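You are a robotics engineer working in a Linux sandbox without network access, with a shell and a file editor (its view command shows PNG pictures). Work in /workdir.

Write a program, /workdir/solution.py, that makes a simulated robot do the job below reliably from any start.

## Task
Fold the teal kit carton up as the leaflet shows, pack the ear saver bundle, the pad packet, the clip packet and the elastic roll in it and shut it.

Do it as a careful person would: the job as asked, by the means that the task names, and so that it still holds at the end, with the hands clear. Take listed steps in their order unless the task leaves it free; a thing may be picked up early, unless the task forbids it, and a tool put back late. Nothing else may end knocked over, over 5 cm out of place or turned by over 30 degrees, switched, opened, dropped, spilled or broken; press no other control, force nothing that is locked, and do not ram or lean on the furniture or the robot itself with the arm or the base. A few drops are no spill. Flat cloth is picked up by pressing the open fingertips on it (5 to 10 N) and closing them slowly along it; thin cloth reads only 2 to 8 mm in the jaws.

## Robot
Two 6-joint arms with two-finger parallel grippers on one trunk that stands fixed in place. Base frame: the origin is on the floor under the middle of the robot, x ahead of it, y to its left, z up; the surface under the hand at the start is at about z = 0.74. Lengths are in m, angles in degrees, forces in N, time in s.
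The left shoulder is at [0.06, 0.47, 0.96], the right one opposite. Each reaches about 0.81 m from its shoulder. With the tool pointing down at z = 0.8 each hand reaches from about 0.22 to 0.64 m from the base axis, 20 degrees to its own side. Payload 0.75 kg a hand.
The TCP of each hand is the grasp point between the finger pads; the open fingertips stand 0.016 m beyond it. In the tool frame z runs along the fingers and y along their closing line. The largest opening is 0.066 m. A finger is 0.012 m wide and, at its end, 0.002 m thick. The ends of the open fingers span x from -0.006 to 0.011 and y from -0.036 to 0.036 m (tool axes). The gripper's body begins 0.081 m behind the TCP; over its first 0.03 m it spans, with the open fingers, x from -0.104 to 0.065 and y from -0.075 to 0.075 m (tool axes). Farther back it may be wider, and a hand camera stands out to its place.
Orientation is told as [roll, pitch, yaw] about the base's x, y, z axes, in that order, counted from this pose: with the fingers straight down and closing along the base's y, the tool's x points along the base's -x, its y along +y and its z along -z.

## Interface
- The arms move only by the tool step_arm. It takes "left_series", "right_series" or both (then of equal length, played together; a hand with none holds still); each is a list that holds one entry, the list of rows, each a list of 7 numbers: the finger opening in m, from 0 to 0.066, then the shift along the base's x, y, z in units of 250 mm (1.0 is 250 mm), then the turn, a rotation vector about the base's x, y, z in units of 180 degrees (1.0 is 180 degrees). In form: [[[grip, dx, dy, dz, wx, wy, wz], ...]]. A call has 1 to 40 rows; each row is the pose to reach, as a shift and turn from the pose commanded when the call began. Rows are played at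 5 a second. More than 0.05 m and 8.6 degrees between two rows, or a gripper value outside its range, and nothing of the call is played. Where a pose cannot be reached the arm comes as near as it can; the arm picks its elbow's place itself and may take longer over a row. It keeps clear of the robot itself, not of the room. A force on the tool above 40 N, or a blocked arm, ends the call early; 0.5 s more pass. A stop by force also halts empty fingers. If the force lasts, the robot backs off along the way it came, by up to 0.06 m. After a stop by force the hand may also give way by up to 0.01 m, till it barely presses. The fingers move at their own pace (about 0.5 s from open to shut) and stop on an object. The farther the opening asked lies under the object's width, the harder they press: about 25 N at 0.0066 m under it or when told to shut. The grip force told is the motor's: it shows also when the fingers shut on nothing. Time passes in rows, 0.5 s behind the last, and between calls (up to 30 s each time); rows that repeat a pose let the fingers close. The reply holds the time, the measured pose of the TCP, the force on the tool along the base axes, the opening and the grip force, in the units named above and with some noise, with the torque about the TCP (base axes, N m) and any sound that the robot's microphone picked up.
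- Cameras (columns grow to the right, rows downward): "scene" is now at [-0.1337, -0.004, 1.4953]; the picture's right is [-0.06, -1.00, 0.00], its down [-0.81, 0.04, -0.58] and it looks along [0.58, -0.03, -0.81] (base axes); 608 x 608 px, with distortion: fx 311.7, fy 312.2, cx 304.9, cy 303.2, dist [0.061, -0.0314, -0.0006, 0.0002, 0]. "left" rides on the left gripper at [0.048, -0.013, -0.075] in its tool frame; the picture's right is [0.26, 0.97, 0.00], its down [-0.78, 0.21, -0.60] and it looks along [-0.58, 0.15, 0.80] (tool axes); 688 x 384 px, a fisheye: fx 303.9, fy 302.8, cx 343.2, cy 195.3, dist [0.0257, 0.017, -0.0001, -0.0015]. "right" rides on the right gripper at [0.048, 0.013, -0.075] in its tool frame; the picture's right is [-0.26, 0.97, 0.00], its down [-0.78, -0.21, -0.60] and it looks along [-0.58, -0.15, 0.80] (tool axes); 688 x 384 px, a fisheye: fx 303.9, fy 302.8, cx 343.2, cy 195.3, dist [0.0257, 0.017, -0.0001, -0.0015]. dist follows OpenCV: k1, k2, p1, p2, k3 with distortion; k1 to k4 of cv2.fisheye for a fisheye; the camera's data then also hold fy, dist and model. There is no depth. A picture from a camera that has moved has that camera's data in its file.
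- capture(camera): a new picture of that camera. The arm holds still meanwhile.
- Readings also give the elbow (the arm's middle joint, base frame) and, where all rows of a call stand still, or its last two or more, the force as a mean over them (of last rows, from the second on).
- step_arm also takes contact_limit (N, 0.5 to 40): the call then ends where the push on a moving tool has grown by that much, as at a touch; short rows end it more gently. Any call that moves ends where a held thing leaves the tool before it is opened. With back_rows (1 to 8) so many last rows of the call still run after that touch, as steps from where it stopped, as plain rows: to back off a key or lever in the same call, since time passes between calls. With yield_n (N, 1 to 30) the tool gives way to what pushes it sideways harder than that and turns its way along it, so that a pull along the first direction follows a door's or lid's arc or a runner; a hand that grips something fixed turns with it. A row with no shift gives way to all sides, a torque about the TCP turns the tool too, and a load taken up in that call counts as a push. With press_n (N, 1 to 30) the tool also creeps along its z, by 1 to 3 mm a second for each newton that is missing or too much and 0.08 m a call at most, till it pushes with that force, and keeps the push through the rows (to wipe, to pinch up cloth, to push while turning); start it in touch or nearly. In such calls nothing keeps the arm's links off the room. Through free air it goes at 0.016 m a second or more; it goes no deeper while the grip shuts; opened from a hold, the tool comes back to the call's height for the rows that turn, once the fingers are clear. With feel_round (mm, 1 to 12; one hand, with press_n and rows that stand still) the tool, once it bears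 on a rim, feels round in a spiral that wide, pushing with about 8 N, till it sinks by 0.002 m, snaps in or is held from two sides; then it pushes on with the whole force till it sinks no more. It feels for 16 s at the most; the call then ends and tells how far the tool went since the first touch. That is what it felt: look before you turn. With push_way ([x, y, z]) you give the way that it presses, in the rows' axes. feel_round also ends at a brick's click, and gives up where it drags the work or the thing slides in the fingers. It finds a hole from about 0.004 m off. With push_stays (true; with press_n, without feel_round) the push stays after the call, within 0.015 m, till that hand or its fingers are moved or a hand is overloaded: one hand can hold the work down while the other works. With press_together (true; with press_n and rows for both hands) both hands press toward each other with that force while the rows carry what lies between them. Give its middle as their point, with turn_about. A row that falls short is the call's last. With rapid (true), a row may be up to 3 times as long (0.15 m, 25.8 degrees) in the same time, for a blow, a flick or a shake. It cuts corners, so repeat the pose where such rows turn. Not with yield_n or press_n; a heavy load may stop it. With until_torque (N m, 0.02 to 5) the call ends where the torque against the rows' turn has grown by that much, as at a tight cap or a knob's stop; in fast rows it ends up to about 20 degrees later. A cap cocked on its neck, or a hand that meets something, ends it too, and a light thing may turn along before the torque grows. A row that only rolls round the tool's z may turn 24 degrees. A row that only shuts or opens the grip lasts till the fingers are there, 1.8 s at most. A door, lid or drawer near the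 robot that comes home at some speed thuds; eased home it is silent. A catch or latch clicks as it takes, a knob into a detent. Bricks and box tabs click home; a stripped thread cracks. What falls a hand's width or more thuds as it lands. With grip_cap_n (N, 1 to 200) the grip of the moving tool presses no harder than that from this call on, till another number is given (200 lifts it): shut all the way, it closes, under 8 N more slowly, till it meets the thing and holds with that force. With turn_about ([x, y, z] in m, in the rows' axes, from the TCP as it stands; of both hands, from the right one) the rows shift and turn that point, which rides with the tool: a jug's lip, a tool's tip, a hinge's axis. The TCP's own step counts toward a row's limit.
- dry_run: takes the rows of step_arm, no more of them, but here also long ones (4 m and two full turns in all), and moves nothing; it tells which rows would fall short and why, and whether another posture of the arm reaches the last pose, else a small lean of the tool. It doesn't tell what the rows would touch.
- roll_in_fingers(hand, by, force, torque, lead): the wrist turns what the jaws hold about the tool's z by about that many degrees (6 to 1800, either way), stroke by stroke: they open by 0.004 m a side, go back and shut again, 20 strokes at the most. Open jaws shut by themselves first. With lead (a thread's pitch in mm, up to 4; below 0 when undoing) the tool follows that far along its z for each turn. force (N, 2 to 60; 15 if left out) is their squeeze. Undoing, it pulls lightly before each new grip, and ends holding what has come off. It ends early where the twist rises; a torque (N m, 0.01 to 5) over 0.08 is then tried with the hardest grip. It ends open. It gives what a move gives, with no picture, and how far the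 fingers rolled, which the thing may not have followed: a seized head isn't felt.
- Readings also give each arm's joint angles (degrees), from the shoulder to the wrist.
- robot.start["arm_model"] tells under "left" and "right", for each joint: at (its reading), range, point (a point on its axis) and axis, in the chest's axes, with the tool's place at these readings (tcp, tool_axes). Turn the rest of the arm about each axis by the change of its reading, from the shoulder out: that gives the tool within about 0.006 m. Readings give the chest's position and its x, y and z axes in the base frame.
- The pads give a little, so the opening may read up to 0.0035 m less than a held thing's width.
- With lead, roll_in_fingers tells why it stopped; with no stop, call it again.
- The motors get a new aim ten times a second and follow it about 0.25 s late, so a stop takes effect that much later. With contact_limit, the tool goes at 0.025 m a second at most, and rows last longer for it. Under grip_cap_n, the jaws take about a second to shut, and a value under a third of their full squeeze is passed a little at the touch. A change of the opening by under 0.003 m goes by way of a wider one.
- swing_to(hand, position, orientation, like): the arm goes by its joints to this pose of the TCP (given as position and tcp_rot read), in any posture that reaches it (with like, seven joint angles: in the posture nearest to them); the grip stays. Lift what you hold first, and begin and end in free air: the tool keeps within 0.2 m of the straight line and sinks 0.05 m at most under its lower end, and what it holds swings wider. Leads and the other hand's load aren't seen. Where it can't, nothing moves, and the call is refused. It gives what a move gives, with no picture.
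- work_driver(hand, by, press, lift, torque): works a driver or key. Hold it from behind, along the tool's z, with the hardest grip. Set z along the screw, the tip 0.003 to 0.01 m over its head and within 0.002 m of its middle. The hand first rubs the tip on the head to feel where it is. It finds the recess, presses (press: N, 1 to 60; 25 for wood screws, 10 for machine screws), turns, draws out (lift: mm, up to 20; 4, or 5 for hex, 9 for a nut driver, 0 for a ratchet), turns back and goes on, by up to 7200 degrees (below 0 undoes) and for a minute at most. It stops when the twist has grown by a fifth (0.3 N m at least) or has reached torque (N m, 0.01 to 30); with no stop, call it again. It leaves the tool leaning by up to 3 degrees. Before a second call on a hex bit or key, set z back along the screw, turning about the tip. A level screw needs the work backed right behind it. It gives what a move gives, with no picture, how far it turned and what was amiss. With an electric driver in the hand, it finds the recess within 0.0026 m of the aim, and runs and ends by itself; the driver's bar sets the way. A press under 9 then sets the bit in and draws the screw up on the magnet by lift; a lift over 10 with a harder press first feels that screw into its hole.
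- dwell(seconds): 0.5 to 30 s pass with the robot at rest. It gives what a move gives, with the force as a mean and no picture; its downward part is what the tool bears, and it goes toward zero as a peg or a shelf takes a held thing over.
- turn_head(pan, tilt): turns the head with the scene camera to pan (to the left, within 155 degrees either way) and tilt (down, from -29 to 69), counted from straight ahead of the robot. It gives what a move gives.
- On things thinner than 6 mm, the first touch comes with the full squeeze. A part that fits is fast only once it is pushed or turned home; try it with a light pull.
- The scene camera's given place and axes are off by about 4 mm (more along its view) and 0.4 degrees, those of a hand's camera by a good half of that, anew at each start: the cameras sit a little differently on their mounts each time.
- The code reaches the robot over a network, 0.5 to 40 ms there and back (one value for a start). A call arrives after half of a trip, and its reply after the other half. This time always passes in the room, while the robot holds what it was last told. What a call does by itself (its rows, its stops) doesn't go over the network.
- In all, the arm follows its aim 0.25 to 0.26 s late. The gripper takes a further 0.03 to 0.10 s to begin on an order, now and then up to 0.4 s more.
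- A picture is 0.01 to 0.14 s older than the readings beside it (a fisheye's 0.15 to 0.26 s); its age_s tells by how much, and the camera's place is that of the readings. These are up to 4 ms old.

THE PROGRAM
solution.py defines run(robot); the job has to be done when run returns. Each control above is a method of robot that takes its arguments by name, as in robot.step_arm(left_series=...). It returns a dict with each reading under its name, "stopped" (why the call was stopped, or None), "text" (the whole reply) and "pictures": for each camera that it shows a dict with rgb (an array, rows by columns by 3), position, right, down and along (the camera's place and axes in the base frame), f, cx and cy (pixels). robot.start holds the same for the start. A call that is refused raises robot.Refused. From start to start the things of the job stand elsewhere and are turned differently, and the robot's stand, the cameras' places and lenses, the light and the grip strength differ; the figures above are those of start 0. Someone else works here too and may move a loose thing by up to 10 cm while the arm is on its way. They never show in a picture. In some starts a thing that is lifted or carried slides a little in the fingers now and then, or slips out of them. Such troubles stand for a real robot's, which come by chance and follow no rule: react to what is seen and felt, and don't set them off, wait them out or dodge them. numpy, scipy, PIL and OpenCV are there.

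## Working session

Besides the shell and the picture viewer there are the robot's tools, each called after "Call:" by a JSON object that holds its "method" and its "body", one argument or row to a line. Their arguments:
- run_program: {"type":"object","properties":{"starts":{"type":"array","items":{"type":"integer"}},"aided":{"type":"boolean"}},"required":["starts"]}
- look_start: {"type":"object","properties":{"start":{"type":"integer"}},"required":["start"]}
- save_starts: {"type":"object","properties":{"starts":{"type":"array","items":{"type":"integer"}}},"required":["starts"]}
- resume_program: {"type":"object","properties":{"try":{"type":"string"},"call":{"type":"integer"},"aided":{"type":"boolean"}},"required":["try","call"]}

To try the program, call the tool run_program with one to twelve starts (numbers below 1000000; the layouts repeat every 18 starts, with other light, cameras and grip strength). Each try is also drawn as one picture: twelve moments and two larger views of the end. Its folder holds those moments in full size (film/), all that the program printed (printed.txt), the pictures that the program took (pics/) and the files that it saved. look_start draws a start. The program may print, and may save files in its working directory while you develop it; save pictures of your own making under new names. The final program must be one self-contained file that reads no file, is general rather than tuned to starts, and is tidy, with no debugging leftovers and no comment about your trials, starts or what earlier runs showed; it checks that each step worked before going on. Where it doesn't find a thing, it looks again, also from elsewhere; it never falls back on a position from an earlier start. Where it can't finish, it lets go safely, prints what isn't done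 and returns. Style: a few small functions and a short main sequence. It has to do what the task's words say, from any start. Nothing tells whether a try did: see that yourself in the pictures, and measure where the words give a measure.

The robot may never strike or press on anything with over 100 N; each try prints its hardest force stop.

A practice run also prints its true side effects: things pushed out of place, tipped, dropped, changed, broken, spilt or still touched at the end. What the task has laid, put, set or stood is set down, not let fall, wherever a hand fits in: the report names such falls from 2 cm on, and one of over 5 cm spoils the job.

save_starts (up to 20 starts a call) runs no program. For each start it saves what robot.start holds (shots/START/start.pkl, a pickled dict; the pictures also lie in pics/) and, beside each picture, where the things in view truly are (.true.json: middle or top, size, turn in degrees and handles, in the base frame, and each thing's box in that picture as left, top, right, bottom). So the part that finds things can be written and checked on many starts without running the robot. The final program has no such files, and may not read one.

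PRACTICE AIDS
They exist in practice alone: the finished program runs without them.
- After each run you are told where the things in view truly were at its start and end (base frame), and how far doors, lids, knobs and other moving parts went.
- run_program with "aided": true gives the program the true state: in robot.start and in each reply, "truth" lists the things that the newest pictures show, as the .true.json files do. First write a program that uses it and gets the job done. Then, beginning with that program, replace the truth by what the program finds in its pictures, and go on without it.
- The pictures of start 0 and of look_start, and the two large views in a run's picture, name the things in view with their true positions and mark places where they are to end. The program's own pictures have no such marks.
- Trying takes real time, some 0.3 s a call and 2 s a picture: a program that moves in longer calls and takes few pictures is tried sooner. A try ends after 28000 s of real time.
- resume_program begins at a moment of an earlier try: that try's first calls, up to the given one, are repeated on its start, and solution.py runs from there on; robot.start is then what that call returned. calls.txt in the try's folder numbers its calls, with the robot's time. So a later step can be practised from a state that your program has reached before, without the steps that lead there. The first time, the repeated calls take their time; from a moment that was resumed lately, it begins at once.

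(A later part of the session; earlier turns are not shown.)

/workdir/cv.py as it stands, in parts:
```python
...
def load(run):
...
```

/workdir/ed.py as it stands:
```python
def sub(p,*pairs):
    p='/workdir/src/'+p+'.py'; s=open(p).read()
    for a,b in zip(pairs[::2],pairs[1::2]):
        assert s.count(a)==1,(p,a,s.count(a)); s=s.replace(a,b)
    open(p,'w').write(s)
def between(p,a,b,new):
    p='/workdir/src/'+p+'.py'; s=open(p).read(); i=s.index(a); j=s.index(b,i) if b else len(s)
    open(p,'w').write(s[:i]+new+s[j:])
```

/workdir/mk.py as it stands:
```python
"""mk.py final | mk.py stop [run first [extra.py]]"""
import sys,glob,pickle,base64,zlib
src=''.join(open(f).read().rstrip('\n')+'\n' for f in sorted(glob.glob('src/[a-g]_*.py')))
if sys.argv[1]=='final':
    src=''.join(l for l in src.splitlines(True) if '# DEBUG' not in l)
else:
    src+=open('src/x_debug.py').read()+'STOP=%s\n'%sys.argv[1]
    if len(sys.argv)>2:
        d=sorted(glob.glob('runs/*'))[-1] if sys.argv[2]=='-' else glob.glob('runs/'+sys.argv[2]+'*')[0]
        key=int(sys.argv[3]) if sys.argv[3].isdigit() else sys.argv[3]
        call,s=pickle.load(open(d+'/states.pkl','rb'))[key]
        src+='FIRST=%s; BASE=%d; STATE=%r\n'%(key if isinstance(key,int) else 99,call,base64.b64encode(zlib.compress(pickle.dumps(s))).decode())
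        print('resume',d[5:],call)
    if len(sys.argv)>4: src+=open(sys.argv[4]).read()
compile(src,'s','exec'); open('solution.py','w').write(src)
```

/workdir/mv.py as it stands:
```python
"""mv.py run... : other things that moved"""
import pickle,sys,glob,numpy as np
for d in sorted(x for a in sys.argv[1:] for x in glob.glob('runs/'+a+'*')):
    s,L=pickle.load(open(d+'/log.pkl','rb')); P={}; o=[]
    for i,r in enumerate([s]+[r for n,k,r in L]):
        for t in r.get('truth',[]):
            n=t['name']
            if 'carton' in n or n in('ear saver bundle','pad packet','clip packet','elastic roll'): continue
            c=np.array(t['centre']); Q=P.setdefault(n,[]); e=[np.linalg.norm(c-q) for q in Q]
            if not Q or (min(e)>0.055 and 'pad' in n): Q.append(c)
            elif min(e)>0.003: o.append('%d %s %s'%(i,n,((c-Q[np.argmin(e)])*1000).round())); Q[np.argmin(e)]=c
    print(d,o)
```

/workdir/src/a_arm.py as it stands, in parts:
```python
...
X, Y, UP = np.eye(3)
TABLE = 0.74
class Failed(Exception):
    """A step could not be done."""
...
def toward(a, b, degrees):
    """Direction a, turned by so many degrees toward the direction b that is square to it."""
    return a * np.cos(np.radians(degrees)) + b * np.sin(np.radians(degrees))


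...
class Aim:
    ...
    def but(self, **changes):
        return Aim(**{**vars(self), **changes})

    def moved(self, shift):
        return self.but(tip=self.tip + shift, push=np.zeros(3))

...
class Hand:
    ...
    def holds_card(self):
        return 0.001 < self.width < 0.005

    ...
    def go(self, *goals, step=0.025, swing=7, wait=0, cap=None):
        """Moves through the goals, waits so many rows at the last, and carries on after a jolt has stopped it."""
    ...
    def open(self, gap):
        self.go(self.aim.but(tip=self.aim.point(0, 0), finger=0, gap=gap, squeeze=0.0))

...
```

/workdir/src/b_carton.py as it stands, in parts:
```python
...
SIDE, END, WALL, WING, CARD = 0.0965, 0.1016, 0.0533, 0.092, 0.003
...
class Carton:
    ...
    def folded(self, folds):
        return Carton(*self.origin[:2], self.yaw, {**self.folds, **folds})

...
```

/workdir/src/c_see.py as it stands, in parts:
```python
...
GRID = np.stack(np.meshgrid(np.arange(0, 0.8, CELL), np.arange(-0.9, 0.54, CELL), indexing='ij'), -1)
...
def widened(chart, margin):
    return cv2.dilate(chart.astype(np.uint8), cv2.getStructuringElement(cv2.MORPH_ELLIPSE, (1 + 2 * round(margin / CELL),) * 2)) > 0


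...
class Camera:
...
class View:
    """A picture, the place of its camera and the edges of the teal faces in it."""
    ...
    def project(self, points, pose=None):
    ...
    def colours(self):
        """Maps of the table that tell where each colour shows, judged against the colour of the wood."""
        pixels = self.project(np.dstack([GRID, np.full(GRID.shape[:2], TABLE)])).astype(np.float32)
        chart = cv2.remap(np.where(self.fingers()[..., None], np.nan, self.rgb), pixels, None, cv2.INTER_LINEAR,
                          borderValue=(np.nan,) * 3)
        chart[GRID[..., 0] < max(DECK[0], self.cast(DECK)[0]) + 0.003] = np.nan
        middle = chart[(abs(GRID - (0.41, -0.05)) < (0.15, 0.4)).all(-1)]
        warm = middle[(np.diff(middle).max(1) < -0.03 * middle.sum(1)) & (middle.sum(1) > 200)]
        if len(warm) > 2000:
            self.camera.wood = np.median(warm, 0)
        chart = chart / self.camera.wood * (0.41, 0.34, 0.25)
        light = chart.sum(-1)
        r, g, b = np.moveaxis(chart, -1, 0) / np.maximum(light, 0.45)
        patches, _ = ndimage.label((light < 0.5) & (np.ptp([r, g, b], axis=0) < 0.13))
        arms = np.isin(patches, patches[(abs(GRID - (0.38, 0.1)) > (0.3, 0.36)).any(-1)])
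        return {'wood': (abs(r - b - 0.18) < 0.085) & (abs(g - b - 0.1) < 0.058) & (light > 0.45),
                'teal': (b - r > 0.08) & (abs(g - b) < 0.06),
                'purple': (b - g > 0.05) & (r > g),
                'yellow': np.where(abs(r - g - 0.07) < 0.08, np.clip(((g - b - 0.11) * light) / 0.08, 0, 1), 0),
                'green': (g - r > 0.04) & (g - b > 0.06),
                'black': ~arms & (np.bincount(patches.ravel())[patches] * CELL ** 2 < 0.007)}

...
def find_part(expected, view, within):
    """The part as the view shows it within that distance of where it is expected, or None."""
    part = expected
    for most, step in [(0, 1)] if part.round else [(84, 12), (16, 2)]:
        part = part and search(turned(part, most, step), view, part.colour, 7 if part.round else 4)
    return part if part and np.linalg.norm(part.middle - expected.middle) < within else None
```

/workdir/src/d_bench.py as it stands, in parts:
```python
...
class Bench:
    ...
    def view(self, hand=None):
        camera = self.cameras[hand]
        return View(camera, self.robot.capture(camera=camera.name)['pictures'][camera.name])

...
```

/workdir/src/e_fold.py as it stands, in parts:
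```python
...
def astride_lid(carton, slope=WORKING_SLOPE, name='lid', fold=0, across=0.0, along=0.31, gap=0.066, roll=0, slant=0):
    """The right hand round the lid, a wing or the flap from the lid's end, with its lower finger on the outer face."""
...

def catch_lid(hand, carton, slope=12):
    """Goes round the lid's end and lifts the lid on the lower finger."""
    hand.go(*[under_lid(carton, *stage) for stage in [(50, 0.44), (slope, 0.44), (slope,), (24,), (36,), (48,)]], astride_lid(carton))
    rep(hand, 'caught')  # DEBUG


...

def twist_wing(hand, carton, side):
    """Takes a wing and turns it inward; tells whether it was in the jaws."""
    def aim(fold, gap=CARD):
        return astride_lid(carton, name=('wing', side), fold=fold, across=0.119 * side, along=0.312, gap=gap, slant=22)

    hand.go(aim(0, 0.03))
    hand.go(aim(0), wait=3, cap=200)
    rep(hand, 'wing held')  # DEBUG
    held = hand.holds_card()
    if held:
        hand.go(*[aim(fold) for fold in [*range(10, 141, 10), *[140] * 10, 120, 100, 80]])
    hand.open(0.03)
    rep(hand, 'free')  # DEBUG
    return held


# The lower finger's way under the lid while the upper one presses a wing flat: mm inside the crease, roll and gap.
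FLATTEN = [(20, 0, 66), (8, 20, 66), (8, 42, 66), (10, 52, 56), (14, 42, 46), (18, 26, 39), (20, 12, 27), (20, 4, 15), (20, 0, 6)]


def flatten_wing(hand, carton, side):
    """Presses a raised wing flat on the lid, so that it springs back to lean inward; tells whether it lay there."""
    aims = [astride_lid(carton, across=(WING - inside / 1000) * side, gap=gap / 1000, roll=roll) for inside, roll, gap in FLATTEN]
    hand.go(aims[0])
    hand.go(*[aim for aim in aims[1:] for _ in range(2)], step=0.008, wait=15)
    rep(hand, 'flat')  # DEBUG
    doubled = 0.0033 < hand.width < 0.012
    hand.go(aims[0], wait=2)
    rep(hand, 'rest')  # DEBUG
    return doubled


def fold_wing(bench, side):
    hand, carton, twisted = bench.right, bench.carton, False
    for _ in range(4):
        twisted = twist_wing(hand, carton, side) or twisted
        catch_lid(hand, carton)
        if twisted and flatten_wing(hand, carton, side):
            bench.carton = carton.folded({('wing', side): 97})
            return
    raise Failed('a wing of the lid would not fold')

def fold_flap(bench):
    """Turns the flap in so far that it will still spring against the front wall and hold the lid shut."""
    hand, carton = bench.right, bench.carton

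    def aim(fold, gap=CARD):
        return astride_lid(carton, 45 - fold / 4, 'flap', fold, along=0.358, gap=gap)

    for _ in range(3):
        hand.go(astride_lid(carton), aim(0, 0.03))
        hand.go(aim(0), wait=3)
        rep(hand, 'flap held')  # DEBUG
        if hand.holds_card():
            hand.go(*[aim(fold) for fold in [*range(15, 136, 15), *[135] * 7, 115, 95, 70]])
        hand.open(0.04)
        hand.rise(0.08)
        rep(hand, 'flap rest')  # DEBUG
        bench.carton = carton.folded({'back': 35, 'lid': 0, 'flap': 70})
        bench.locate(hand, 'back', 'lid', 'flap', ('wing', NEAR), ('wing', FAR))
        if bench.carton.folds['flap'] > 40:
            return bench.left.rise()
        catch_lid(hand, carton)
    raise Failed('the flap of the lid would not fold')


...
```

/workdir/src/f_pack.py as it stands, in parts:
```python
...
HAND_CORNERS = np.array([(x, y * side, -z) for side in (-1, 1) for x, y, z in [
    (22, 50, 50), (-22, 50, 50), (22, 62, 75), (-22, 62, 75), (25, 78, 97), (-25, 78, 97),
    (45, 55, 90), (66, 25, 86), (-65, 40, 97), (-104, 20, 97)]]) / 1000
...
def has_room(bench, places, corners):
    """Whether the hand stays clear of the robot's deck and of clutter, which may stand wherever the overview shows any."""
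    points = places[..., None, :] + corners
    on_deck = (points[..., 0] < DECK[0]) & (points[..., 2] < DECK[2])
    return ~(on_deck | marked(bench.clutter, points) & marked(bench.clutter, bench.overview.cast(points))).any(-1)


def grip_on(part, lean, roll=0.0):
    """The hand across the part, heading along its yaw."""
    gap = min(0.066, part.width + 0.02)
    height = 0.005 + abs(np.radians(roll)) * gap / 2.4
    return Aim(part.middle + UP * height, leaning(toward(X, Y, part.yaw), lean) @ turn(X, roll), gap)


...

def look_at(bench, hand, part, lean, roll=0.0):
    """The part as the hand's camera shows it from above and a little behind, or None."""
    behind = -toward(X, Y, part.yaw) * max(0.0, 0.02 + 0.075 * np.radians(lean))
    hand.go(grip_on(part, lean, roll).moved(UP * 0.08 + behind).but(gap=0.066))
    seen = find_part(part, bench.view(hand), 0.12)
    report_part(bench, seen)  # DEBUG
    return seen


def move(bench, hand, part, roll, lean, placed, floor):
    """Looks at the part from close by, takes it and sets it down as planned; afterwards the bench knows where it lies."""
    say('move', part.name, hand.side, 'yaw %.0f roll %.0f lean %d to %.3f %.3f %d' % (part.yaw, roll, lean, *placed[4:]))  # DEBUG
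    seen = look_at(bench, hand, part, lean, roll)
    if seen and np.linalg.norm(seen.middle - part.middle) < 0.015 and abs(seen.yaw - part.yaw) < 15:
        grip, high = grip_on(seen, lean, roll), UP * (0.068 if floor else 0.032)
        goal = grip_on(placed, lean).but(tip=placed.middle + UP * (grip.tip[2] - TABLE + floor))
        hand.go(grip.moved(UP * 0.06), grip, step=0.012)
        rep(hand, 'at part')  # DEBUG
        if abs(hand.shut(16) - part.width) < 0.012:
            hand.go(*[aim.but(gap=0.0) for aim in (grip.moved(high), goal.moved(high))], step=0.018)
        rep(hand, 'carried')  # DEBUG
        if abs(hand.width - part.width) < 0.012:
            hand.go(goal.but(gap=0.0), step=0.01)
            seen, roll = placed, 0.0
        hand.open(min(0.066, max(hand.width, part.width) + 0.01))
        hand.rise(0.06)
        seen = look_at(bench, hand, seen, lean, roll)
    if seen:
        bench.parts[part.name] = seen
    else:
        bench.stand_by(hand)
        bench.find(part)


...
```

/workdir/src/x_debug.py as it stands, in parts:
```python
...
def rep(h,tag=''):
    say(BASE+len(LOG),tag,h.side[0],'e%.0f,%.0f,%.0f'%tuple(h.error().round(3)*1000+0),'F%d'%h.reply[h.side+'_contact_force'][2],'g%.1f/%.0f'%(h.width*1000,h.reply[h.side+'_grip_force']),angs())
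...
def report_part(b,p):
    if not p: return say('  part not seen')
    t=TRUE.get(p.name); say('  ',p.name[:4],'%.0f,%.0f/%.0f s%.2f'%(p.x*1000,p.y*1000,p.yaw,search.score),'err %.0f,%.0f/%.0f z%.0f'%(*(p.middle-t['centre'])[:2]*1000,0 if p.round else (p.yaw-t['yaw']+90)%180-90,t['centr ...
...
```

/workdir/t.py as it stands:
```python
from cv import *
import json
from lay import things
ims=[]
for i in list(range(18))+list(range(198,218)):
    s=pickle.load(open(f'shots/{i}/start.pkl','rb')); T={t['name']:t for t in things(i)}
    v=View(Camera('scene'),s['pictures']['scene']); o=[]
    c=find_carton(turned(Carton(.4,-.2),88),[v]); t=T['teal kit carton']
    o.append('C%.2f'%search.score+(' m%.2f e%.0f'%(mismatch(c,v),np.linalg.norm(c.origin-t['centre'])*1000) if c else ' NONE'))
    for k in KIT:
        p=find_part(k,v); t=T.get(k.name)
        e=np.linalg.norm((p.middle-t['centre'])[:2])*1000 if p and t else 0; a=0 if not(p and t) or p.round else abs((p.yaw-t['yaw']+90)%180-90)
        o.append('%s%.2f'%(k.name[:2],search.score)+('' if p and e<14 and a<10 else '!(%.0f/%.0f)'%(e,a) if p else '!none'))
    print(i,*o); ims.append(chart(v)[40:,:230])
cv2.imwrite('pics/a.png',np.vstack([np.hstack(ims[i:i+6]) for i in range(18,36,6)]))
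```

```bash
cd /workdir; python3 - <<'EOF'
from ed import *
sub('c_see',"(abs(r - b - 0.18) < 0.085) & (abs(g - b - 0.1) < 0.058)","(abs(r - b - 0.19) < 0.075) & (abs(g - b - 0.1) < 0.058)")
between('f_pack','def look_at(','def move(','''def look_at(bench, hand, part, lean, roll):
    """The part as the hand's camera shows it from above and, where there is room, from a little behind; or None."""
    above = grip_on(part, lean, roll).moved(UP * 0.08).but(gap=0.066)
    behind = above.moved(-toward(X, Y, part.yaw) * max(0.0, 0.02 + 0.075 * np.radians(lean)))
    hand.go(behind if has_room(bench, behind.tip, HAND_CORNERS * (1.15, 1.15, 1) @ behind.axes.T) else above)
    seen = find_part(part, bench.view(hand), 0.04)
    report_part(bench, seen)  # DEBUG
    return seen


''')
between('e_fold','def twist_wing(','def fold_flap(','''def twist_wing(hand, carton, side):
    """Takes a wing and turns it inward; tells whether it was in the jaws."""
    def aim(fold, gap=CARD):
        return astride_lid(carton, name=('wing', side), fold=fold, across=0.119 * side, along=0.312, gap=gap, slant=22)

    hand.go(aim(0, 0.03))
    hand.go(aim(0), wait=3, cap=200)
    rep(hand, 'wing held')  # DEBUG
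    held = hand.holds_card()
    if held:
        hand.go(*[aim(fold) for fold in [*range(10, 141, 10), *[140] * 10, 120, 100, 80]])
    hand.open(0.03)
    rep(hand, 'free')  # DEBUG
    catch_lid(hand, carton)
    return held


# The lower finger's way under the lid while the upper one presses a wing flat: mm inside the crease, roll and gap.
FLATTEN = [(20, 0, 66), (8, 20, 66), (8, 42, 66), (10, 52, 56), (15, 42, 46), (20, 26, 39), (24, 12, 27), (25, 4, 15), (25, 0, 6)]


def flatten_wing(hand, carton, side):
    """Presses a raised wing flat on the lid, so that it springs back to lean inward; returns how thick both then were."""
    aims = [astride_lid(carton, across=(WING - inside / 1000) * side, gap=gap / 1000, roll=roll) for inside, roll, gap in FLATTEN]
    hand.go(aims[0])
    hand.go(*[aim for aim in aims[1:] for _ in range(2)], step=0.008, wait=15)
    rep(hand, 'flat')  # DEBUG
    thickness = hand.width
    hand.go(aims[0], wait=2)
    rep(hand, 'rest')  # DEBUG
    return thickness


def fold_wing(bench, side):
    hand, carton, thickness = bench.right, bench.carton, 0.0
    for enough in (0.007, 0.009, 0.012, 0.012):
        if thickness > CARD or twist_wing(hand, carton, side):
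            thickness = flatten_wing(hand, carton, side)
        if CARD < thickness < enough:
            bench.carton = carton.folded({('wing', side): 97})
            return
    raise Failed('a wing of the lid would not fold')


''')
sub('e_fold',"{'back': 35, 'lid': 0, 'flap': 70}","{'back': 20, 'lid': 0, 'flap': 70}","def catch_lid(hand, carton, slope=12):","def catch_lid(hand, carton):",
 "[(50, 0.44), (slope, 0.44), (slope,), (24,), (36,), (48,)]","[(50, 0.45), (30, 0.46), (11, 0.45), (11,), (24,), (36,), (48,)]")
EOF
python3 t.py >/dev/null; python3 - <<'EOF'
import sys; sys.path.insert(0,'/workdir')
from cv import *
ims=[]
for i in [0,4,6,7,9,16,198,202,204,205,207,214,216,200,206,208]:
    s=pickle.load(open(f'shots/{i}/start.pkl','rb')); v=View(Camera('scene'),s['pictures']['scene'])
    px=v.project(np.dstack([GRID,np.full(GRID.shape[:2],TABLE)])).astype(np.float32)
    ch=cv2.remap(v.rgb,px,None,1)[...,::-1].astype('uint8').copy()
    cl=widened(ndimage.binary_opening(~v.colours['wood'],iterations=2),0.005)
    ch[cl&~ndimage.binary_erosion(cl)]=(0,0,255); ims.append(ch[100:300,420:][::-1,::-1])
cv2.imwrite('pics/a.png',np.vstack([np.hstack(ims[i:i+8]) for i in (0,8)]))
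EOF
```

```text
Traceback (most recent call last):
  File "/workdir/t.py", line 11, in <module>
    p=find_part(k,v); t=T.get(k.name)
TypeError: find_part() missing 1 required positional argument: 'within'
```

View /workdir/pics/a.png

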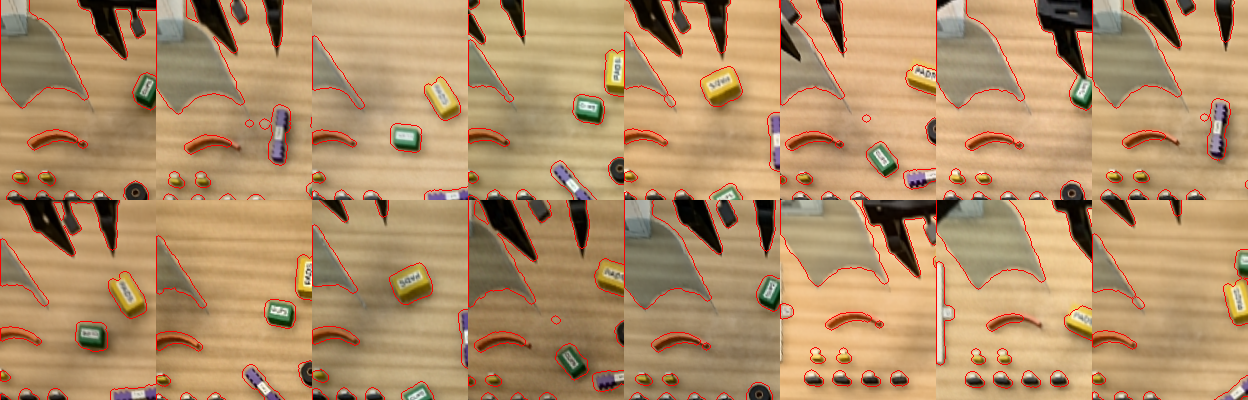

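```bash
cd /workdir; sed -i 's/abs(r - b - 0.19) < 0.075/abs(r - b - 0.185) < 0.077/' src/c_see.py; cat > sm.py <<'EOF'
"""sm.py run [n]: short summary of each start's log"""
import sys,glob,re
for d in sorted(glob.glob('runs/'+sys.argv[1]+'*')):
    L=open(d+'/out.txt').read().splitlines()
    marks=' '.join('%s:%s/%d'%(w[2],w[4],float(w[6])) for w in (l.split() for l in L if l.startswith('== mark')))
    cnt=lambda k:sum(k in l for l in L)
    print('###',d[5:],marks); print('   ',' '.join('%s=%d'%(k.strip(),cnt(k)) for k in('move ',' slid',' grip ',' face ','ear over',' brought',' under ',' shear',' tipped','wing held',' flat ','flap held','lid up','STOP','mismatch','not seen')))
    if not L[-1].startswith('== mark'): print('\n'.join(l[:150] for l in L[-int(sys.argv[2]) if len(sys.argv)>2 else -8:]))
EOF
python3 mk.py 99
```

```text
(no output)
```

Call:
{"method": "run_program", "body": {
  "starts": [109,111,117,120,122,123],
  "aided": true
}}

```text
start 109: the program ran to its end; ended at 784 s after 401 calls; force stops 0; side effects: kit box is still touched; kit box right dust is still touched; kit box left dust is still touched; picture: runs/101_start109/film.png
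truly, at the start (base frame, m): teal kit carton middle [0.325, -0.341, 0.741], turned 161.0 degrees; ear saver bundle middle [0.493, 0.067, 0.75], turned 19.0 degrees; teal kit carton inside top [0.324, -0.343, 0.743], turned 161.0 degrees; pad packet middle [0.462, -0.049, 0.751], turned 45.0 degrees; clip packet middle [0.293, 0.063, 0.751], turned -95.0 degrees; elastic roll middle [0.337, -0.065, 0.75], turned -125.0 degrees; teal kit carton left back ear middle [0.401, -0.501, 0.741], turned to 0.0 degrees (shut 90.0, open 0.0); teal kit carton left side middle [0.442, -0.381, 0.741], turned to 0.0 degrees (shut 90.0, open 0.0); teal kit carton back wall middle [0.284, -0.463, 0.741], turned to -0.0 degrees (shut 90.0, open 0.0); teal kit carton left lid wing middle [0.35, -0.619, 0.741], turned to 0.0 degrees (shut 90.0, open 0.0); teal kit carton left front ear middle [0.482, -0.26, 0.741], turned to -0.0 degrees (shut 90.0, open 0.0); teal kit carton lid middle [0.244, -0.579, 0.741], turned to 0.0 degrees (shut 90.0, open 0.0); leaflet middle [0.692, -0.392, 0.873], turned -82.0 degrees; teal kit carton front wall middle [0.366, -0.22, 0.741], turned to -0.0 degrees (shut 90.0, open 0.0); teal kit carton right back ear middle [0.167, -0.423, 0.741], turned to 0.0 degrees (shut 90.0, open 0.0); teal kit carton right side middle [0.208, -0.302, 0.741], turned to 0.0 degrees (shut 90.0, open 0.0)
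truly, at the end (base frame, m): teal kit carton middle [0.364, -0.024, 0.741], turned 161.0 degrees; ear saver bundle middle [0.48, 0.185, 0.75], turned -90.0 degrees; teal kit carton inside top [0.364, -0.026, 0.743], turned 161.0 degrees; pad packet middle [0.407, 0.189, 0.751], turned 90.0 degrees; clip packet middle [0.28, 0.208, 0.751], turned -95.0 degrees; elastic roll middle [0.333, 0.175, 0.75], turned -174.0 degrees; teal kit carton inner wall middle [0.396, 0.065, 0.768], turned to 88.5 degrees (shut 90.0, open 0.0); teal kit carton front wall middle [0.398, 0.072, 0.768], turned to 89.5 degrees (shut 90.0, open 0.0); teal kit carton wall top middle [0.397, 0.069, 0.794], turned to 90.8 degrees (shut 90.0, open 0.0); teal kit carton left side middle [0.455, -0.056, 0.768], turned to 90.9 degrees (shut 90.0, open 0.0); teal kit carton right side middle [0.274, 0.008, 0.768], turned to 91.3 degrees (shut 90.0, open 0.0); teal kit carton left lid wing middle [0.385, -0.223, 0.853], turned to 107.5 degrees (shut 90.0, open 0.0); teal kit carton right front ear middle [0.334, 0.091, 0.767], turned to 89.6 degrees (shut 90.0, open 0.0); teal kit carton lid flap middle [0.281, -0.261, 0.946], turned to -1.5 degrees (shut 90.0, open 0.0); teal kit carton left back ear middle [0.395, -0.138, 0.767], turned to 91.9 degrees (shut 90.0, open 0.0); teal kit carton right back ear middle [0.269, -0.094, 0.767], turned to 91.3 degrees (shut 90.0, open 0.0)
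truly, parts that move: teal kit carton left back ear turns from 90 (shut) to 0 (open) degrees: 0 at the start, -20.2 to 172 on the way, 91.9 at the end; teal kit carton left side turns from 90 (shut) to 0 (open) degrees: 0 at the start, -0.1 to 145.1 on the way, 90.9 at the end; teal kit carton back wall turns from 90 (shut) to 0 (open) degrees: -0 at the start, -3 to 83.6 on the way, 18.8 at the end; teal kit carton left lid wing turns from 90 (shut) to 0 (open) degrees: 0 at the start, 0 to 165.3 on the way, 107.5 at the end; teal kit carton left front ear turns from 90 (shut) to 0 (open) degrees: -0 at the start, -19.9 to 166.1 on the way, 89.6 at the end; teal kit carton lid turns from 90 (shut) to 0 (open) degrees: 0 at the start, -9.3 to 13 on the way, -3.4 at the end; teal kit carton front wall turns from 90 (shut) to 0 (open) degrees: -0 at the start, -0.1 to 90.5 on the way, 89.5 at the end; teal kit carton right back ear turns from 90 (shut) to 0 (open) degrees: 0 at the start, -42.6 to 172 on the way, 91.3 at the end

start 111: the program ran to its end; ended at 634 s after 337 calls; force stops 2, the hardest at 40 N; side effects: kit box front is still touched; kit box inner is still touched; picture: runs/101_start111/film.png
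truly, at the start (base frame, m): teal kit carton middle [0.389, -0.296, 0.741], turned 169.0 degrees; ear saver bundle middle [0.234, 0.028, 0.75], turned -80.0 degrees; teal kit carton inside top [0.389, -0.298, 0.743], turned 169.0 degrees; pad packet middle [0.474, 0.028, 0.751], turned -176.0 degrees; clip packet middle [0.318, 0.253, 0.751], turned -86.0 degrees; elastic roll middle [0.369, 0.02, 0.75], turned 156.0 degrees; teal kit carton right side middle [0.269, -0.272, 0.741], turned to 0.0 degrees (shut 90.0, open 0.0); teal kit carton back wall middle [0.364, -0.422, 0.741], turned to -0.0 degrees (shut 90.0, open 0.0); teal kit carton front wall middle [0.415, -0.17, 0.741], turned to -0.0 degrees (shut 90.0, open 0.0); teal kit carton inner wall middle [0.426, -0.112, 0.741], turned to 0.0 degrees (shut 90.0, open 0.0); teal kit carton left side middle [0.51, -0.32, 0.741], turned to 0.0 degrees (shut 90.0, open 0.0); teal kit carton right back ear middle [0.244, -0.397, 0.741], turned to 0.0 degrees (shut 90.0, open 0.0); teal kit carton right front ear middle [0.294, -0.147, 0.741], turned to -0.0 degrees (shut 90.0, open 0.0); teal kit carton wall top middle [0.421, -0.141, 0.741], turned to -0.0 degrees (shut 90.0, open 0.0); teal kit carton left back ear middle [0.485, -0.445, 0.741], turned to 0.0 degrees (shut 90.0, open 0.0); teal kit carton left front ear middle [0.535, -0.195, 0.741], turned to -0.0 degrees (shut 90.0, open 0.0)
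truly, at the end (base frame, m): teal kit carton middle [0.387, -0.037, 0.741], turned 180.0 degrees; ear saver bundle middle [0.289, 0.178, 0.75], turned -76.0 degrees; teal kit carton inside top [0.387, -0.038, 0.743], turned 180.0 degrees; clip packet middle [0.318, 0.253, 0.751], turned -86.0 degrees; elastic roll middle [0.368, 0.173, 0.75], turned 125.0 degrees; teal kit carton front wall middle [0.387, 0.065, 0.768], turned to 90.5 degrees (shut 90.0, open 0.0); teal kit carton inner wall middle [0.387, 0.058, 0.772], turned to 119.9 degrees (shut 90.0, open 0.0); teal kit carton wall top middle [0.387, 0.061, 0.796], turned to 59.6 degrees (shut 90.0, open 0.0); teal kit carton right front ear middle [0.321, 0.062, 0.767], turned to 90.0 degrees (shut 90.0, open 0.0); teal kit carton left front ear middle [0.454, 0.061, 0.768], turned to 90.0 degrees (shut 90.0, open 0.0); teal kit carton right side middle [0.291, -0.036, 0.768], turned to 91.7 degrees (shut 90.0, open 0.0); teal kit carton right back ear middle [0.319, -0.134, 0.767], turned to 91.0 degrees (shut 90.0, open 0.0); teal kit carton left side middle [0.483, -0.038, 0.768], turned to 90.6 degrees (shut 90.0, open 0.0); teal kit carton back wall middle [0.386, -0.165, 0.742], turned to 0.0 degrees (shut 90.0, open 0.0); teal kit carton left back ear middle [0.453, -0.135, 0.768], turned to 90.5 degrees (shut 90.0, open 0.0); teal kit carton right lid wing middle [0.272, -0.291, 0.742], turned to 0.2 degrees (shut 90.0, open 0.0)
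truly, parts that move: teal kit carton right side turns from 90 (shut) to 0 (open) degrees: 0 at the start, 0 to 149.3 on the way, 91.7 at the end; teal kit carton back wall turns from 90 (shut) to 0 (open) degrees: -0 at the start, -2.7 to 1.5 on the way, 0 at the end; teal kit carton front wall turns from 90 (shut) to 0 (open) degrees: -0 at the start, -0.4 to 92 on the way, 90.5 at the end; teal kit carton inner wall turns from 90 (shut) to 0 (open) degrees: 0 at the start, -0.1 to 122.6 on the way, 119.9 at the end; teal kit carton left side turns from 90 (shut) to 0 (open) degrees: 0 at the start, -0.1 to 144.5 on the way, 90.6 at the end; teal kit carton right back ear turns from 90 (shut) to 0 (open) degrees: 0 at the start, -32.1 to 172 on the way, 91 at the end; teal kit carton right front ear turns from 90 (shut) to 0 (open) degrees: -0 at the start, -31.6 to 149.2 on the way, 90 at the end; teal kit carton wall top turns from 90 (shut) to 0 (open) degrees: -0 at the start, -0.1 to 59.9 on the way, 59.6 at the end

start 117: the program ran to its end; ended at 134 s after 94 calls; force stops 0; side effects: kit box is still touched; picture: runs/101_start117/film.png
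truly, at the start (base frame, m): teal kit carton middle [0.416, -0.192, 0.741], turned 147.0 degrees; ear saver bundle middle [0.381, 0.146, 0.75], turned -176.0 degrees; teal kit carton inside top [0.415, -0.194, 0.743], turned 147.0 degrees; pad packet middle [0.519, 0.286, 0.751], turned 116.0 degrees; clip packet middle [0.238, 0.269, 0.751], turned -61.0 degrees; elastic roll middle [0.574, 0.088, 0.75], turned -160.0 degrees; teal kit carton right side middle [0.313, -0.125, 0.741], turned to 0.0 degrees (shut 90.0, open 0.0); wide pad middle [0.245, 0.38, 0.749], turned -85.0 degrees; shield visor middle [0.499, 0.49, 0.82], turned -93.0 degrees; teal kit carton right front ear middle [0.383, -0.018, 0.741], turned to -0.0 degrees (shut 90.0, open 0.0); teal kit carton right back ear middle [0.243, -0.232, 0.741], turned to 0.0 degrees (shut 90.0, open 0.0); chin guard middle [0.391, 0.49, 0.747], turned -88.0 degrees; wide pad middle [0.245, 0.45, 0.749], turned -88.0 degrees; temple pad middle [0.3, 0.515, 0.749], turned -86.0 degrees; teal kit carton front wall middle [0.486, -0.085, 0.741], turned to -0.0 degrees (shut 90.0, open 0.0); teal kit carton back wall middle [0.346, -0.3, 0.741], turned to -0.0 degrees (shut 90.0, open 0.0)
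truly, at the end (base frame, m): teal kit carton middle [0.377, -0.139, 0.741], turned 153.0 degrees; ear saver bundle middle [0.425, 0.179, 0.75], turned 90.0 degrees; teal kit carton inside top [0.377, -0.14, 0.743], turned 153.0 degrees; pad packet middle [0.519, 0.286, 0.751], turned 116.0 degrees; clip packet middle [0.238, 0.269, 0.751], turned -61.0 degrees; elastic roll middle [0.487, 0.156, 0.75], turned 178.0 degrees; teal kit carton front wall middle [0.435, -0.024, 0.742], turned to 0.0 degrees (shut 90.0, open 0.0); teal kit carton wall top middle [0.448, 0.003, 0.742], turned to -0.0 degrees (shut 90.0, open 0.0); teal kit carton inner wall middle [0.461, 0.029, 0.742], turned to -0.0 degrees (shut 90.0, open 0.0); teal kit carton left front ear middle [0.544, -0.08, 0.742], turned to 0.1 degrees (shut 90.0, open 0.0); teal kit carton right front ear middle [0.324, 0.03, 0.742], turned to 0.0 degrees (shut 90.0, open 0.0); teal kit carton left side middle [0.487, -0.194, 0.742], turned to 0.3 degrees (shut 90.0, open 0.0); teal kit carton right side middle [0.267, -0.084, 0.742], turned to 0.3 degrees (shut 90.0, open 0.0); teal kit carton back wall middle [0.32, -0.254, 0.741], turned to -0.0 degrees (shut 90.0, open 0.0); teal kit carton right back ear middle [0.21, -0.198, 0.742], turned to 0.1 degrees (shut 90.0, open 0.0); teal kit carton left back ear middle [0.43, -0.308, 0.742], turned to 0.2 degrees (shut 90.0, open 0.0)
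truly, parts that move: teal kit carton right side turns from 90 (shut) to 0 (open) degrees: 0 at the start, 0 to 0.3 on the way, 0.3 at the end; teal kit carton right front ear turns from 90 (shut) to 0 (open) degrees: -0 at the start, -0 to -0 on the way, 0 at the end; teal kit carton right back ear turns from 90 (shut) to 0 (open) degrees: 0 at the start, 0 to 0.1 on the way, 0.1 at the end; teal kit carton front wall turns from 90 (shut) to 0 (open) degrees: -0 at the start, -0 to 0.1 on the way, 0 at the end; teal kit carton back wall turns from 90 (shut) to 0 (open) degrees: -0 at the start, -0 to -0 on the way, -0 at the end; teal kit carton lid turns from 90 (shut) to 0 (open) degrees: 0 at the start, 0 to 0 on the way, 0 at the end; teal kit carton left lid wing turns from 90 (shut) to 0 (open) degrees: 0 at the start, 0 to 0 on the way, 0 at the end; teal kit carton right lid wing turns from 90 (shut) to 0 (open) degrees: 0 at the start, 0 to 0 on the way, 0 at the end

start 120: the program ran to its end; ended at 688 s after 342 calls; force stops 0; side effects: kit box is still touched; kit box right dust is still touched; picture: runs/101_start120/film.png
truly, at the start (base frame, m): teal kit carton middle [0.493, -0.318, 0.741], turned 175.0 degrees; ear saver bundle middle [0.324, 0.075, 0.75], turned -142.0 degrees; teal kit carton inside top [0.493, -0.32, 0.743], turned 175.0 degrees; pad packet middle [0.482, 0.094, 0.751], turned -176.0 degrees; clip packet middle [0.574, -0.042, 0.751], turned -116.0 degrees; elastic roll middle [0.472, -0.047, 0.75], turned -58.0 degrees; teal kit carton right front ear middle [0.382, -0.18, 0.741], turned to -0.0 degrees (shut 90.0, open 0.0); teal kit carton right side middle [0.37, -0.307, 0.741],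 turned to 0.0 degrees (shut 90.0, open 0.0); wide pad middle [0.295, 0.23, 0.749], turned -85.0 degrees; teal kit carton front wall middle [0.505, -0.191, 0.741], turned to -0.0 degrees (shut 90.0, open 0.0); teal kit carton wall top middle [0.508, -0.161, 0.741], turned to -0.0 degrees (shut 90.0, open 0.0); teal kit carton inner wall middle [0.511, -0.132, 0.741], turned to 0.0 degrees (shut 90.0, open 0.0); teal kit carton right back ear middle [0.359, -0.434, 0.741], turned to 0.0 degrees (shut 90.0, open 0.0); wide pad middle [0.295, 0.3, 0.749], turned -88.0 degrees; teal kit carton back wall middle [0.481, -0.446, 0.741], turned to -0.0 degrees (shut 90.0, open 0.0); chin guard middle [0.441, 0.34, 0.747], turned -88.0 degrees
truly, at the end (base frame, m): teal kit carton middle [0.36, -0.009, 0.741], turned 125.0 degrees; ear saver bundle middle [0.349, 0.213, 0.75], turned -90.0 degrees; teal kit carton inside top [0.359, -0.01, 0.743], turned 125.0 degrees; pad packet middle [0.412, 0.197, 0.751], turned 90.0 degrees; clip packet middle [0.295, 0.169, 0.751], turned -88.0 degrees; elastic roll middle [0.47, 0.166, 0.75], turned -91.0 degrees; teal kit carton inner wall middle [0.438, 0.045, 0.769], turned to 90.0 degrees (shut 90.0, open 0.0); teal kit carton front wall middle [0.444, 0.05, 0.768], turned to 89.5 degrees (shut 90.0, open 0.0); teal kit carton left side middle [0.416, -0.088, 0.768], turned to 90.9 degrees (shut 90.0, open 0.0); teal kit carton wall top middle [0.441, 0.048, 0.795], turned to 89.2 degrees (shut 90.0, open 0.0); teal kit carton right side middle [0.305, 0.069, 0.768], turned to 91.2 degrees (shut 90.0, open 0.0); teal kit carton left lid wing middle [0.288, -0.173, 0.887], turned to 88.8 degrees (shut 90.0, open 0.0); teal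 kit carton right front ear middle [0.402, 0.102, 0.767], turned to 89.6 degrees (shut 90.0, open 0.0); teal kit carton back wall middle [0.267, -0.075, 0.765], turned to 60.7 degrees (shut 90.0, open 0.0); teal kit carton left back ear middle [0.319, -0.12, 0.767], turned to 91.0 degrees (shut 90.0, open 0.0); teal kit carton right back ear middle [0.242, -0.011, 0.767], turned to 91.4 degrees (shut 90.0, open 0.0)
truly, parts that move: teal kit carton right front ear turns from 90 (shut) to 0 (open) degrees: -0 at the start, -35.9 to 152.4 on the way, 89.6 at the end; teal kit carton right side turns from 90 (shut) to 0 (open) degrees: 0 at the start, -0.2 to 150.3 on the way, 91.2 at the end; teal kit carton front wall turns from 90 (shut) to 0 (open) degrees: -0 at the start, -0.3 to 90.5 on the way, 89.5 at the end; teal kit carton wall top turns from 90 (shut) to 0 (open) degrees: -0 at the start, -0.1 to 96.5 on the way, 89.2 at the end; teal kit carton inner wall turns from 90 (shut) to 0 (open) degrees: 0 at the start, -0.1 to 109.3 on the way, 90 at the end; teal kit carton right back ear turns from 90 (shut) to 0 (open) degrees: 0 at the start, -36.3 to 172 on the way, 91.4 at the end; teal kit carton back wall turns from 90 (shut) to 0 (open) degrees: -0 at the start, -2.9 to 83.8 on the way, 60.7 at the end; teal kit carton right lid wing turns from 90 (shut) to 0 (open) degrees: 0 at the start, 0 to 0.5 on the way, 0.5 at the end

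start 122: the program ran to its end; ended at 239 s after 152 calls; force stops 0; side effects: kit box is still touched; picture: runs/101_start122/film.png
truly, at the start (base frame, m): teal kit carton middle [0.41, -0.268, 0.741], turned -149.0 degrees; ear saver bundle middle [0.314, 0.107, 0.75], turned -76.0 degrees; teal kit carton inside top [0.411, -0.27, 0.743], turned -149.0 degrees; pad packet middle [0.519, -0.006, 0.751], turned -108.0 degrees; clip packet middle [0.425, 0.132, 0.751], turned -82.0 degrees; elastic roll middle [0.399, 0.039, 0.75], turned 87.0 degrees; teal kit carton front wall middle [0.343, -0.158, 0.741], turned to -0.0 degrees (shut 90.0, open 0.0); teal kit carton wall top middle [0.328, -0.133, 0.741], turned to -0.0 degrees (shut 90.0, open 0.0); teal kit carton inner wall middle [0.313, -0.108, 0.741], turned to 0.0 degrees (shut 90.0, open 0.0); teal kit carton right front ear middle [0.239, -0.223, 0.741], turned to -0.0 degrees (shut 90.0, open 0.0); teal kit carton right side middle [0.304, -0.332, 0.741], turned to 0.0 degrees (shut 90.0, open 0.0); teal kit carton left front ear middle [0.449, -0.095, 0.741], turned to -0.0 degrees (shut 90.0, open 0.0); teal kit carton left side middle [0.515, -0.204, 0.741], turned to 0.0 degrees (shut 90.0, open 0.0); wide pad middle [0.295, 0.23, 0.749], turned -85.0 degrees; teal kit carton back wall middle [0.476, -0.378, 0.741], turned to -0.0 degrees (shut 90.0, open 0.0); teal kit carton right back ear middle [0.371, -0.441, 0.741], turned to 0.0 degrees (shut 90.0, open 0.0)
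truly, at the end (base frame, m): teal kit carton middle [0.424, -0.151, 0.741], turned -175.0 degrees; ear saver bundle middle [0.324, 0.179, 0.75], turned -119.0 degrees; teal kit carton inside top [0.424, -0.153, 0.743], turned -175.0 degrees; pad packet middle [0.495, 0.16, 0.751], turned -94.0 degrees; clip packet middle [0.444, 0.236, 0.751], turned -90.0 degrees; elastic roll middle [0.395, 0.192, 0.75], turned 47.0 degrees; teal kit carton front wall middle [0.413, -0.024, 0.742], turned to 0.0 degrees (shut 90.0, open 0.0); teal kit carton back wall middle [0.436, -0.279, 0.741], turned to -0.0 degrees (shut 90.0, open 0.0); teal kit carton wall top middle [0.41, 0.006, 0.742], turned to -0.0 degrees (shut 90.0, open 0.0); teal kit carton inner wall middle [0.408, 0.035, 0.742], turned to -0.0 degrees (shut 90.0, open 0.0); teal kit carton right back ear middle [0.313, -0.289, 0.742], turned to 0.0 degrees (shut 90.0, open 0.0); teal kit carton lid middle [0.446, -0.402, 0.741], turned to -0.0 degrees (shut 90.0, open 0.0); teal kit carton left front ear middle [0.535, -0.014, 0.742], turned to 0.0 degrees (shut 90.0, open 0.0); teal kit carton right front ear middle [0.29, -0.035, 0.742], turned to 0.0 degrees (shut 90.0, open 0.0); teal kit carton left back ear middle [0.558, -0.268, 0.742], turned to 0.0 degrees (shut 90.0, open 0.0); teal kit carton left side middle [0.547, -0.141, 0.742], turned to 0.2 degrees (shut 90.0, open 0.0)
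truly, parts that move: teal kit carton front wall turns from 90 (shut) to 0 (open) degrees: -0 at the start, -0 to -0 on the way, 0 at the end; teal kit carton wall top turns from 90 (shut) to 0 (open) degrees: -0 at the start, -0 to -0 on the way, -0 at the end; teal kit carton inner wall turns from 90 (shut) to 0 (open) degrees: 0 at the start, 0 to 0 on the way, -0 at the end; teal kit carton right front ear turns from 90 (shut) to 0 (open) degrees: -0 at the start, -0 to -0 on the way, 0 at the end; teal kit carton right side turns from 90 (shut) to 0 (open) degrees: 0 at the start, 0 to 0.2 on the way, 0.2 at the end; teal kit carton left front ear turns from 90 (shut) to 0 (open) degrees: -0 at the start, -0 to -0 on the way, 0 at the end; teal kit carton left side turns from 90 (shut) to 0 (open) degrees: 0 at the start, 0 to 0.2 on the way, 0.2 at the end; teal kit carton back wall turns from 90 (shut) to 0 (open) degrees: -0 at the start, -0 to -0 on the way, -0 at the end

start 123: the program ran to its end; ended at 616 s after 318 calls; force stops 1, the hardest at 40 N; side effects: kit box is still touched; kit box lid is still touched; kit box flap is still touched; picture: runs/101_start123/film.png
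truly, at the start (base frame, m): teal kit carton middle [0.357, -0.235, 0.741], turned -154.0 degrees; ear saver bundle middle [0.251, 0.267, 0.75], turned 177.0 degrees; teal kit carton inside top [0.358, -0.237, 0.743], turned -154.0 degrees; pad packet middle [0.485, 0.066, 0.751], turned -44.0 degrees; clip packet middle [0.224, 0.069, 0.751], turned -82.0 degrees; elastic roll middle [0.505, -0.046, 0.75], turned 139.0 degrees; teal kit carton left front ear middle [0.411, -0.066, 0.741], turned to -0.0 degrees (shut 90.0, open 0.0); teal kit carton inner wall middle [0.274, -0.067, 0.741], turned to 0.0 degrees (shut 90.0, open 0.0); teal kit carton front wall middle [0.3, -0.12, 0.741], turned to -0.0 degrees (shut 90.0, open 0.0); teal kit carton wall top middle [0.287, -0.094, 0.741], turned to -0.0 degrees (shut 90.0, open 0.0); teal kit carton right front ear middle [0.19, -0.176, 0.741], turned to -0.0 degrees (shut 90.0, open 0.0); teal kit carton right side middle [0.247, -0.29, 0.741], turned to 0.0 degrees (shut 90.0, open 0.0); shield visor middle [0.449, 0.44, 0.82], turned -93.0 degrees; teal kit carton left side middle [0.468, -0.18, 0.741], turned to 0.0 degrees (shut 90.0, open 0.0); wide pad middle [0.195, 0.33, 0.749], turned -85.0 degrees; teal kit carton back wall middle [0.414, -0.35, 0.741], turned to -0.0 degrees (shut 90.0, open 0.0)
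truly, at the end (base frame, m): teal kit carton middle [0.368, -0.028, 0.745], turned 154.0 degrees; ear saver bundle middle [0.251, 0.267, 0.75], turned 177.0 degrees; teal kit carton inside top [0.367, -0.03, 0.747], turned 154.0 degrees; pad packet middle [0.42, 0.197, 0.751], turned -90.0 degrees; clip packet middle [0.281, 0.16, 0.751], turned 1.0 degrees; elastic roll middle [0.482, 0.163, 0.75], turned 99.0 degrees; teal kit carton lid flap middle [0.282, -0.223, 0.986], turned to 5.6 degrees (shut 90.0, open 0.0); teal kit carton inner wall middle [0.411, 0.056, 0.772], turned to 88.2 degrees (shut 90.0, open 0.0); teal kit carton front wall middle [0.414, 0.062, 0.772], turned to 89.5 degrees (shut 90.0, open 0.0); teal kit carton wall top middle [0.413, 0.059, 0.798], turned to 91.1 degrees (shut 90.0, open 0.0); teal kit carton lid middle [0.296, -0.185, 0.875], turned to 20.3 degrees (shut 90.0, open 0.0); teal kit carton right side middle [0.283, 0.014, 0.776], turned to 91.3 degrees (shut 90.0, open 0.0); teal kit carton left side middle [0.455, -0.072, 0.768], turned to 89.3 degrees (shut 90.0, open 0.0); teal kit carton right front ear middle [0.353, 0.089, 0.774], turned to 89.6 degrees (shut 90.0, open 0.0); teal kit carton right lid wing middle [0.195, -0.136, 0.883], turned to 0.7 degrees (shut 90.0, open 0.0); teal kit carton right back ear middle [0.266, -0.087, 0.774], turned to 91.6 degrees (shut 90.0, open 0.0)
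truly, parts that move: teal kit carton left front ear turns from 90 (shut) to 0 (open) degrees: -0 at the start, -17.7 to 151.5 on the way, 89.6 at the end; teal kit carton inner wall turns from 90 (shut) to 0 (open) degrees: 0 at the start, -0.1 to 109.1 on the way, 88.2 at the end; teal kit carton front wall turns from 90 (shut) to 0 (open) degrees: -0 at the start, -0 to 90.5 on the way, 89.5 at the end; teal kit carton wall top turns from 90 (shut) to 0 (open) degrees: -0 at the start, -0.1 to 97.1 on the way, 91.1 at the end; teal kit carton right front ear turns from 90 (shut) to 0 (open) degrees: -0 at the start, -36.7 to 148 on the way, 89.6 at the end; teal kit carton right side turns from 90 (shut) to 0 (open) degrees: 0 at the start, -0.1 to 150.3 on the way, 91.3 at the end; teal kit carton left side turns from 90 (shut) to 0 (open) degrees: 0 at the start, -0.3 to 144.2 on the way, 89.3 at the end; teal kit carton back wall turns from 90 (shut) to 0 (open) degrees: -0 at the start, -1.7 to 82.5 on the way, 18.1 at the end
```

```bash
cd /workdir; r=$(ls -d runs/*|tail -1|cut -c6-8); ls -l --time-style=+%T runs/$r*/out.txt | cut -d' ' -f6-; python3 sm.py $r; python3 mv.py $r
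```

```text
07:26:29 runs/101_start109/out.txt
07:23:25 runs/101_start111/out.txt
07:09:45 runs/101_start117/out.txt
07:24:14 runs/101_start120/out.txt
07:13:14 runs/101_start122/out.txt
07:23:40 runs/101_start123/out.txt
### 101_start109 1:33/50 2:39/52 3:166/247 4:280/479 5:313/564 6:334/615 7:351/646 8:370/688
    move=11 slid=3 grip=2 face=2 ear over=4 brought=0 under=1 shear=1 tipped=1 wing held=5 flat=1 flap held=0 lid up=0 STOP=2 mismatch=0 not seen=1
393 caught r e0,-2,0 F-3 g65.7/0 llw=105 l=2 lf=-2 C363,-25,741/160/0
395 wing held r e0,2,1 F0 g0.0/26 l=-2 rlw=8 
396 free r e0,1,1 F-1 g29.8/0 l=-5 rlw=12 lf=-3 
397 caught r e1,-1,0 F-1 g65.9/0 l=2 lf=-2 
399 wing held r e0,0,1 F0 g0.0/26 l=-0 rlw=6 
400 free r e0,1,1 F1 g29.8/0 l=-3 rlw=10 
401 caught r e3,-1,6 F3 g65.7/0 llw=108 
FAILED a wing of the lid would not fold
### 101_start111 1:33/49 2:41/54 3:79/113 4:193/336 5:226/418 6:254/476
    move=3 slid=3 grip=2 face=2 ear over=4 brought=0 under=1 shear=5 tipped=0 wing held=0 flat=0 flap held=0 lid up=0 STOP=5 mismatch=0 not seen=0
320 shear l e-1,0,-3 F3 g14.4/28 wt=60 C389,-42,744/179/1
321 back l e-3,5,-5 F6 g8.0/29 C387,-40,741/180/0
323 see 386,-40/179.7 err -1,-0/-0.3 wt=79(60) iw=99(120) rfe=78(90) lfe=84(90)
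329 squared r e0,0,0 F-1 g40.0/0 wt=53 C389,-41,742/178/0
334 squared r e-1,-1,0 F-1 g40.0/0 C391,-41,742/179/0
336 shear l e-2,-1,-4 F4 g17.6/29 wt=60 C389,-39,744/179/1
337 back l e-4,5,-6 F11 g8.2/27 C387,-37,741/180/0
FAILED the tabs would not click home
### 101_start117 1:33/50 2:39/52 3:65/95
    move=2 slid=1 grip=0 face=0 ear over=0 brought=0 under=0 shear=0 tipped=0 wing held=0 flat=0 flap held=0 lid up=0 STOP=5 mismatch=0 not seen=0
75 see 381,-139/153.3 err 3,0/0.3
78 see 382,-138/153.3 err 4,1/0.3
STOP 7 row 3 (row 3: joint 2 at its end (1 is at the shoulder); short by 0.012 m and 1.
STOP 7 row 3 (row 3: joint 2 at its end (1 is at the shoulder); short by 0.009 m and 1.
STOP 7 row 3 (row 3: joint 2 at its end (1 is at the shoulder); short by 0.01 m and 1.0
STOP 7 row 3 (row 3: joint 2 at its end (1 is at the shoulder); short by 0.009 m and 1.
STOP 7 row 3 (row 3: joint 2 at its end (1 is at the shoulder); short by 0.01 m and 1.0
FAILED the left arm is blocked
### 101_start120 1:33/49 2:39/51 3:114/175 4:214/378 5:247/463 6:272/518 7:289/548 8:308/590
    move=6 slid=1 grip=2 face=2 ear over=4 brought=0 under=1 shear=1 tipped=1 wing held=5 flat=1 flap held=0 lid up=0 STOP=5 mismatch=0 not seen=1
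334 caught r e0,0,-1 F-5 g65.7/0 llw=89 C360,-9,741/126/0
336 wing held r e0,2,0 F-1 g0.0/24 
337 free r e0,2,0 F-2 g30.0/0 
338 caught r e0,-2,1 F-5 g66.0/0 bw=61 
340 wing held r e1,0,0 F0 g0.0/24 
341 free r e1,1,0 F1 g30.0/0 
342 caught r e-1,0,1 F0 g66.0/0 
FAILED a wing of the lid would not fold
### 101_start122 1:33/50 2:39/52 3:89/127
    move=4 slid=8 grip=0 face=0 ear over=0 brought=0 under=0 shear=0 tipped=0 wing held=0 flat=0 flap held=0 lid up=0 STOP=0 mismatch=0 not seen=0
137 slid r e-3,-3,0 F8 g0.0/18 C428,-151,741/187/0
141 see 425,-154/186.3 err -3,-3/-0.7
143 hold r e-1,-2,0 F10 g0.0/18 
144 slid r e-4,-3,0 F7 g0.0/18 C425,-151,741/186/0
148 see 422,-154/185.1 err -3,-3/-0.9
150 hold r e-3,-2,0 F12 g0.0/18 
151 slid r e-1,-3,0 F9 g0.0/18 
FAILED the blank would not slide
### 101_start123 1:33/50 2:43/56 3:81/116 4:178/314 5:211/400 6:232/448 7:255/485 8:277/530
    move=3 slid=1 grip=2 face=2 ear over=4 brought=0 under=1 shear=1 tipped=1 wing held=2 flat=2 flap held=0 lid up=0 STOP=10 mismatch=0 not seen=0
STOP 10 stopped in row 7 (right hand): the held thing left the tool; the commanded pose 
298 wing held r e-1,1,-2 F-1 g4.7/33 rlw=4 l=1 C355,-27,741/162/0
STOP 40 stopped in row 12 (right hand): the arm was blocked; the commanded pose is now t
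STOP 40 stopped in row 5 (right hand): the arm was blocked; the commanded pose is now th
STOP 40 stopped in row 4 (right hand): the arm was blocked; the commanded pose is now th
STOP 40 stopped in row 5 (right hand): the arm was blocked; the commanded pose is now th
STOP 39 stopped in row 4 (right hand): the arm was blocked; the commanded pose is now th
FAILED the right arm is blocked
runs/101_start109 ['123 shield visor [ 5. 14.  0.]', '124 shield visor [-6. -1.  2.]', '126 shield visor [ 8.  0. -2.]', '131 shield visor [-4. -5.  0.]']
runs/101_start111 ['115 leaflet [6. 1. 0.]', '119 leaflet [ 7. -2.  0.]']
runs/101_start117 []
runs/101_start120 []
runs/101_start122 ['71 shield visor [1. 3. 0.]']
runs/101_start123 ['151 leaflet [19.  0.  0.]']
```

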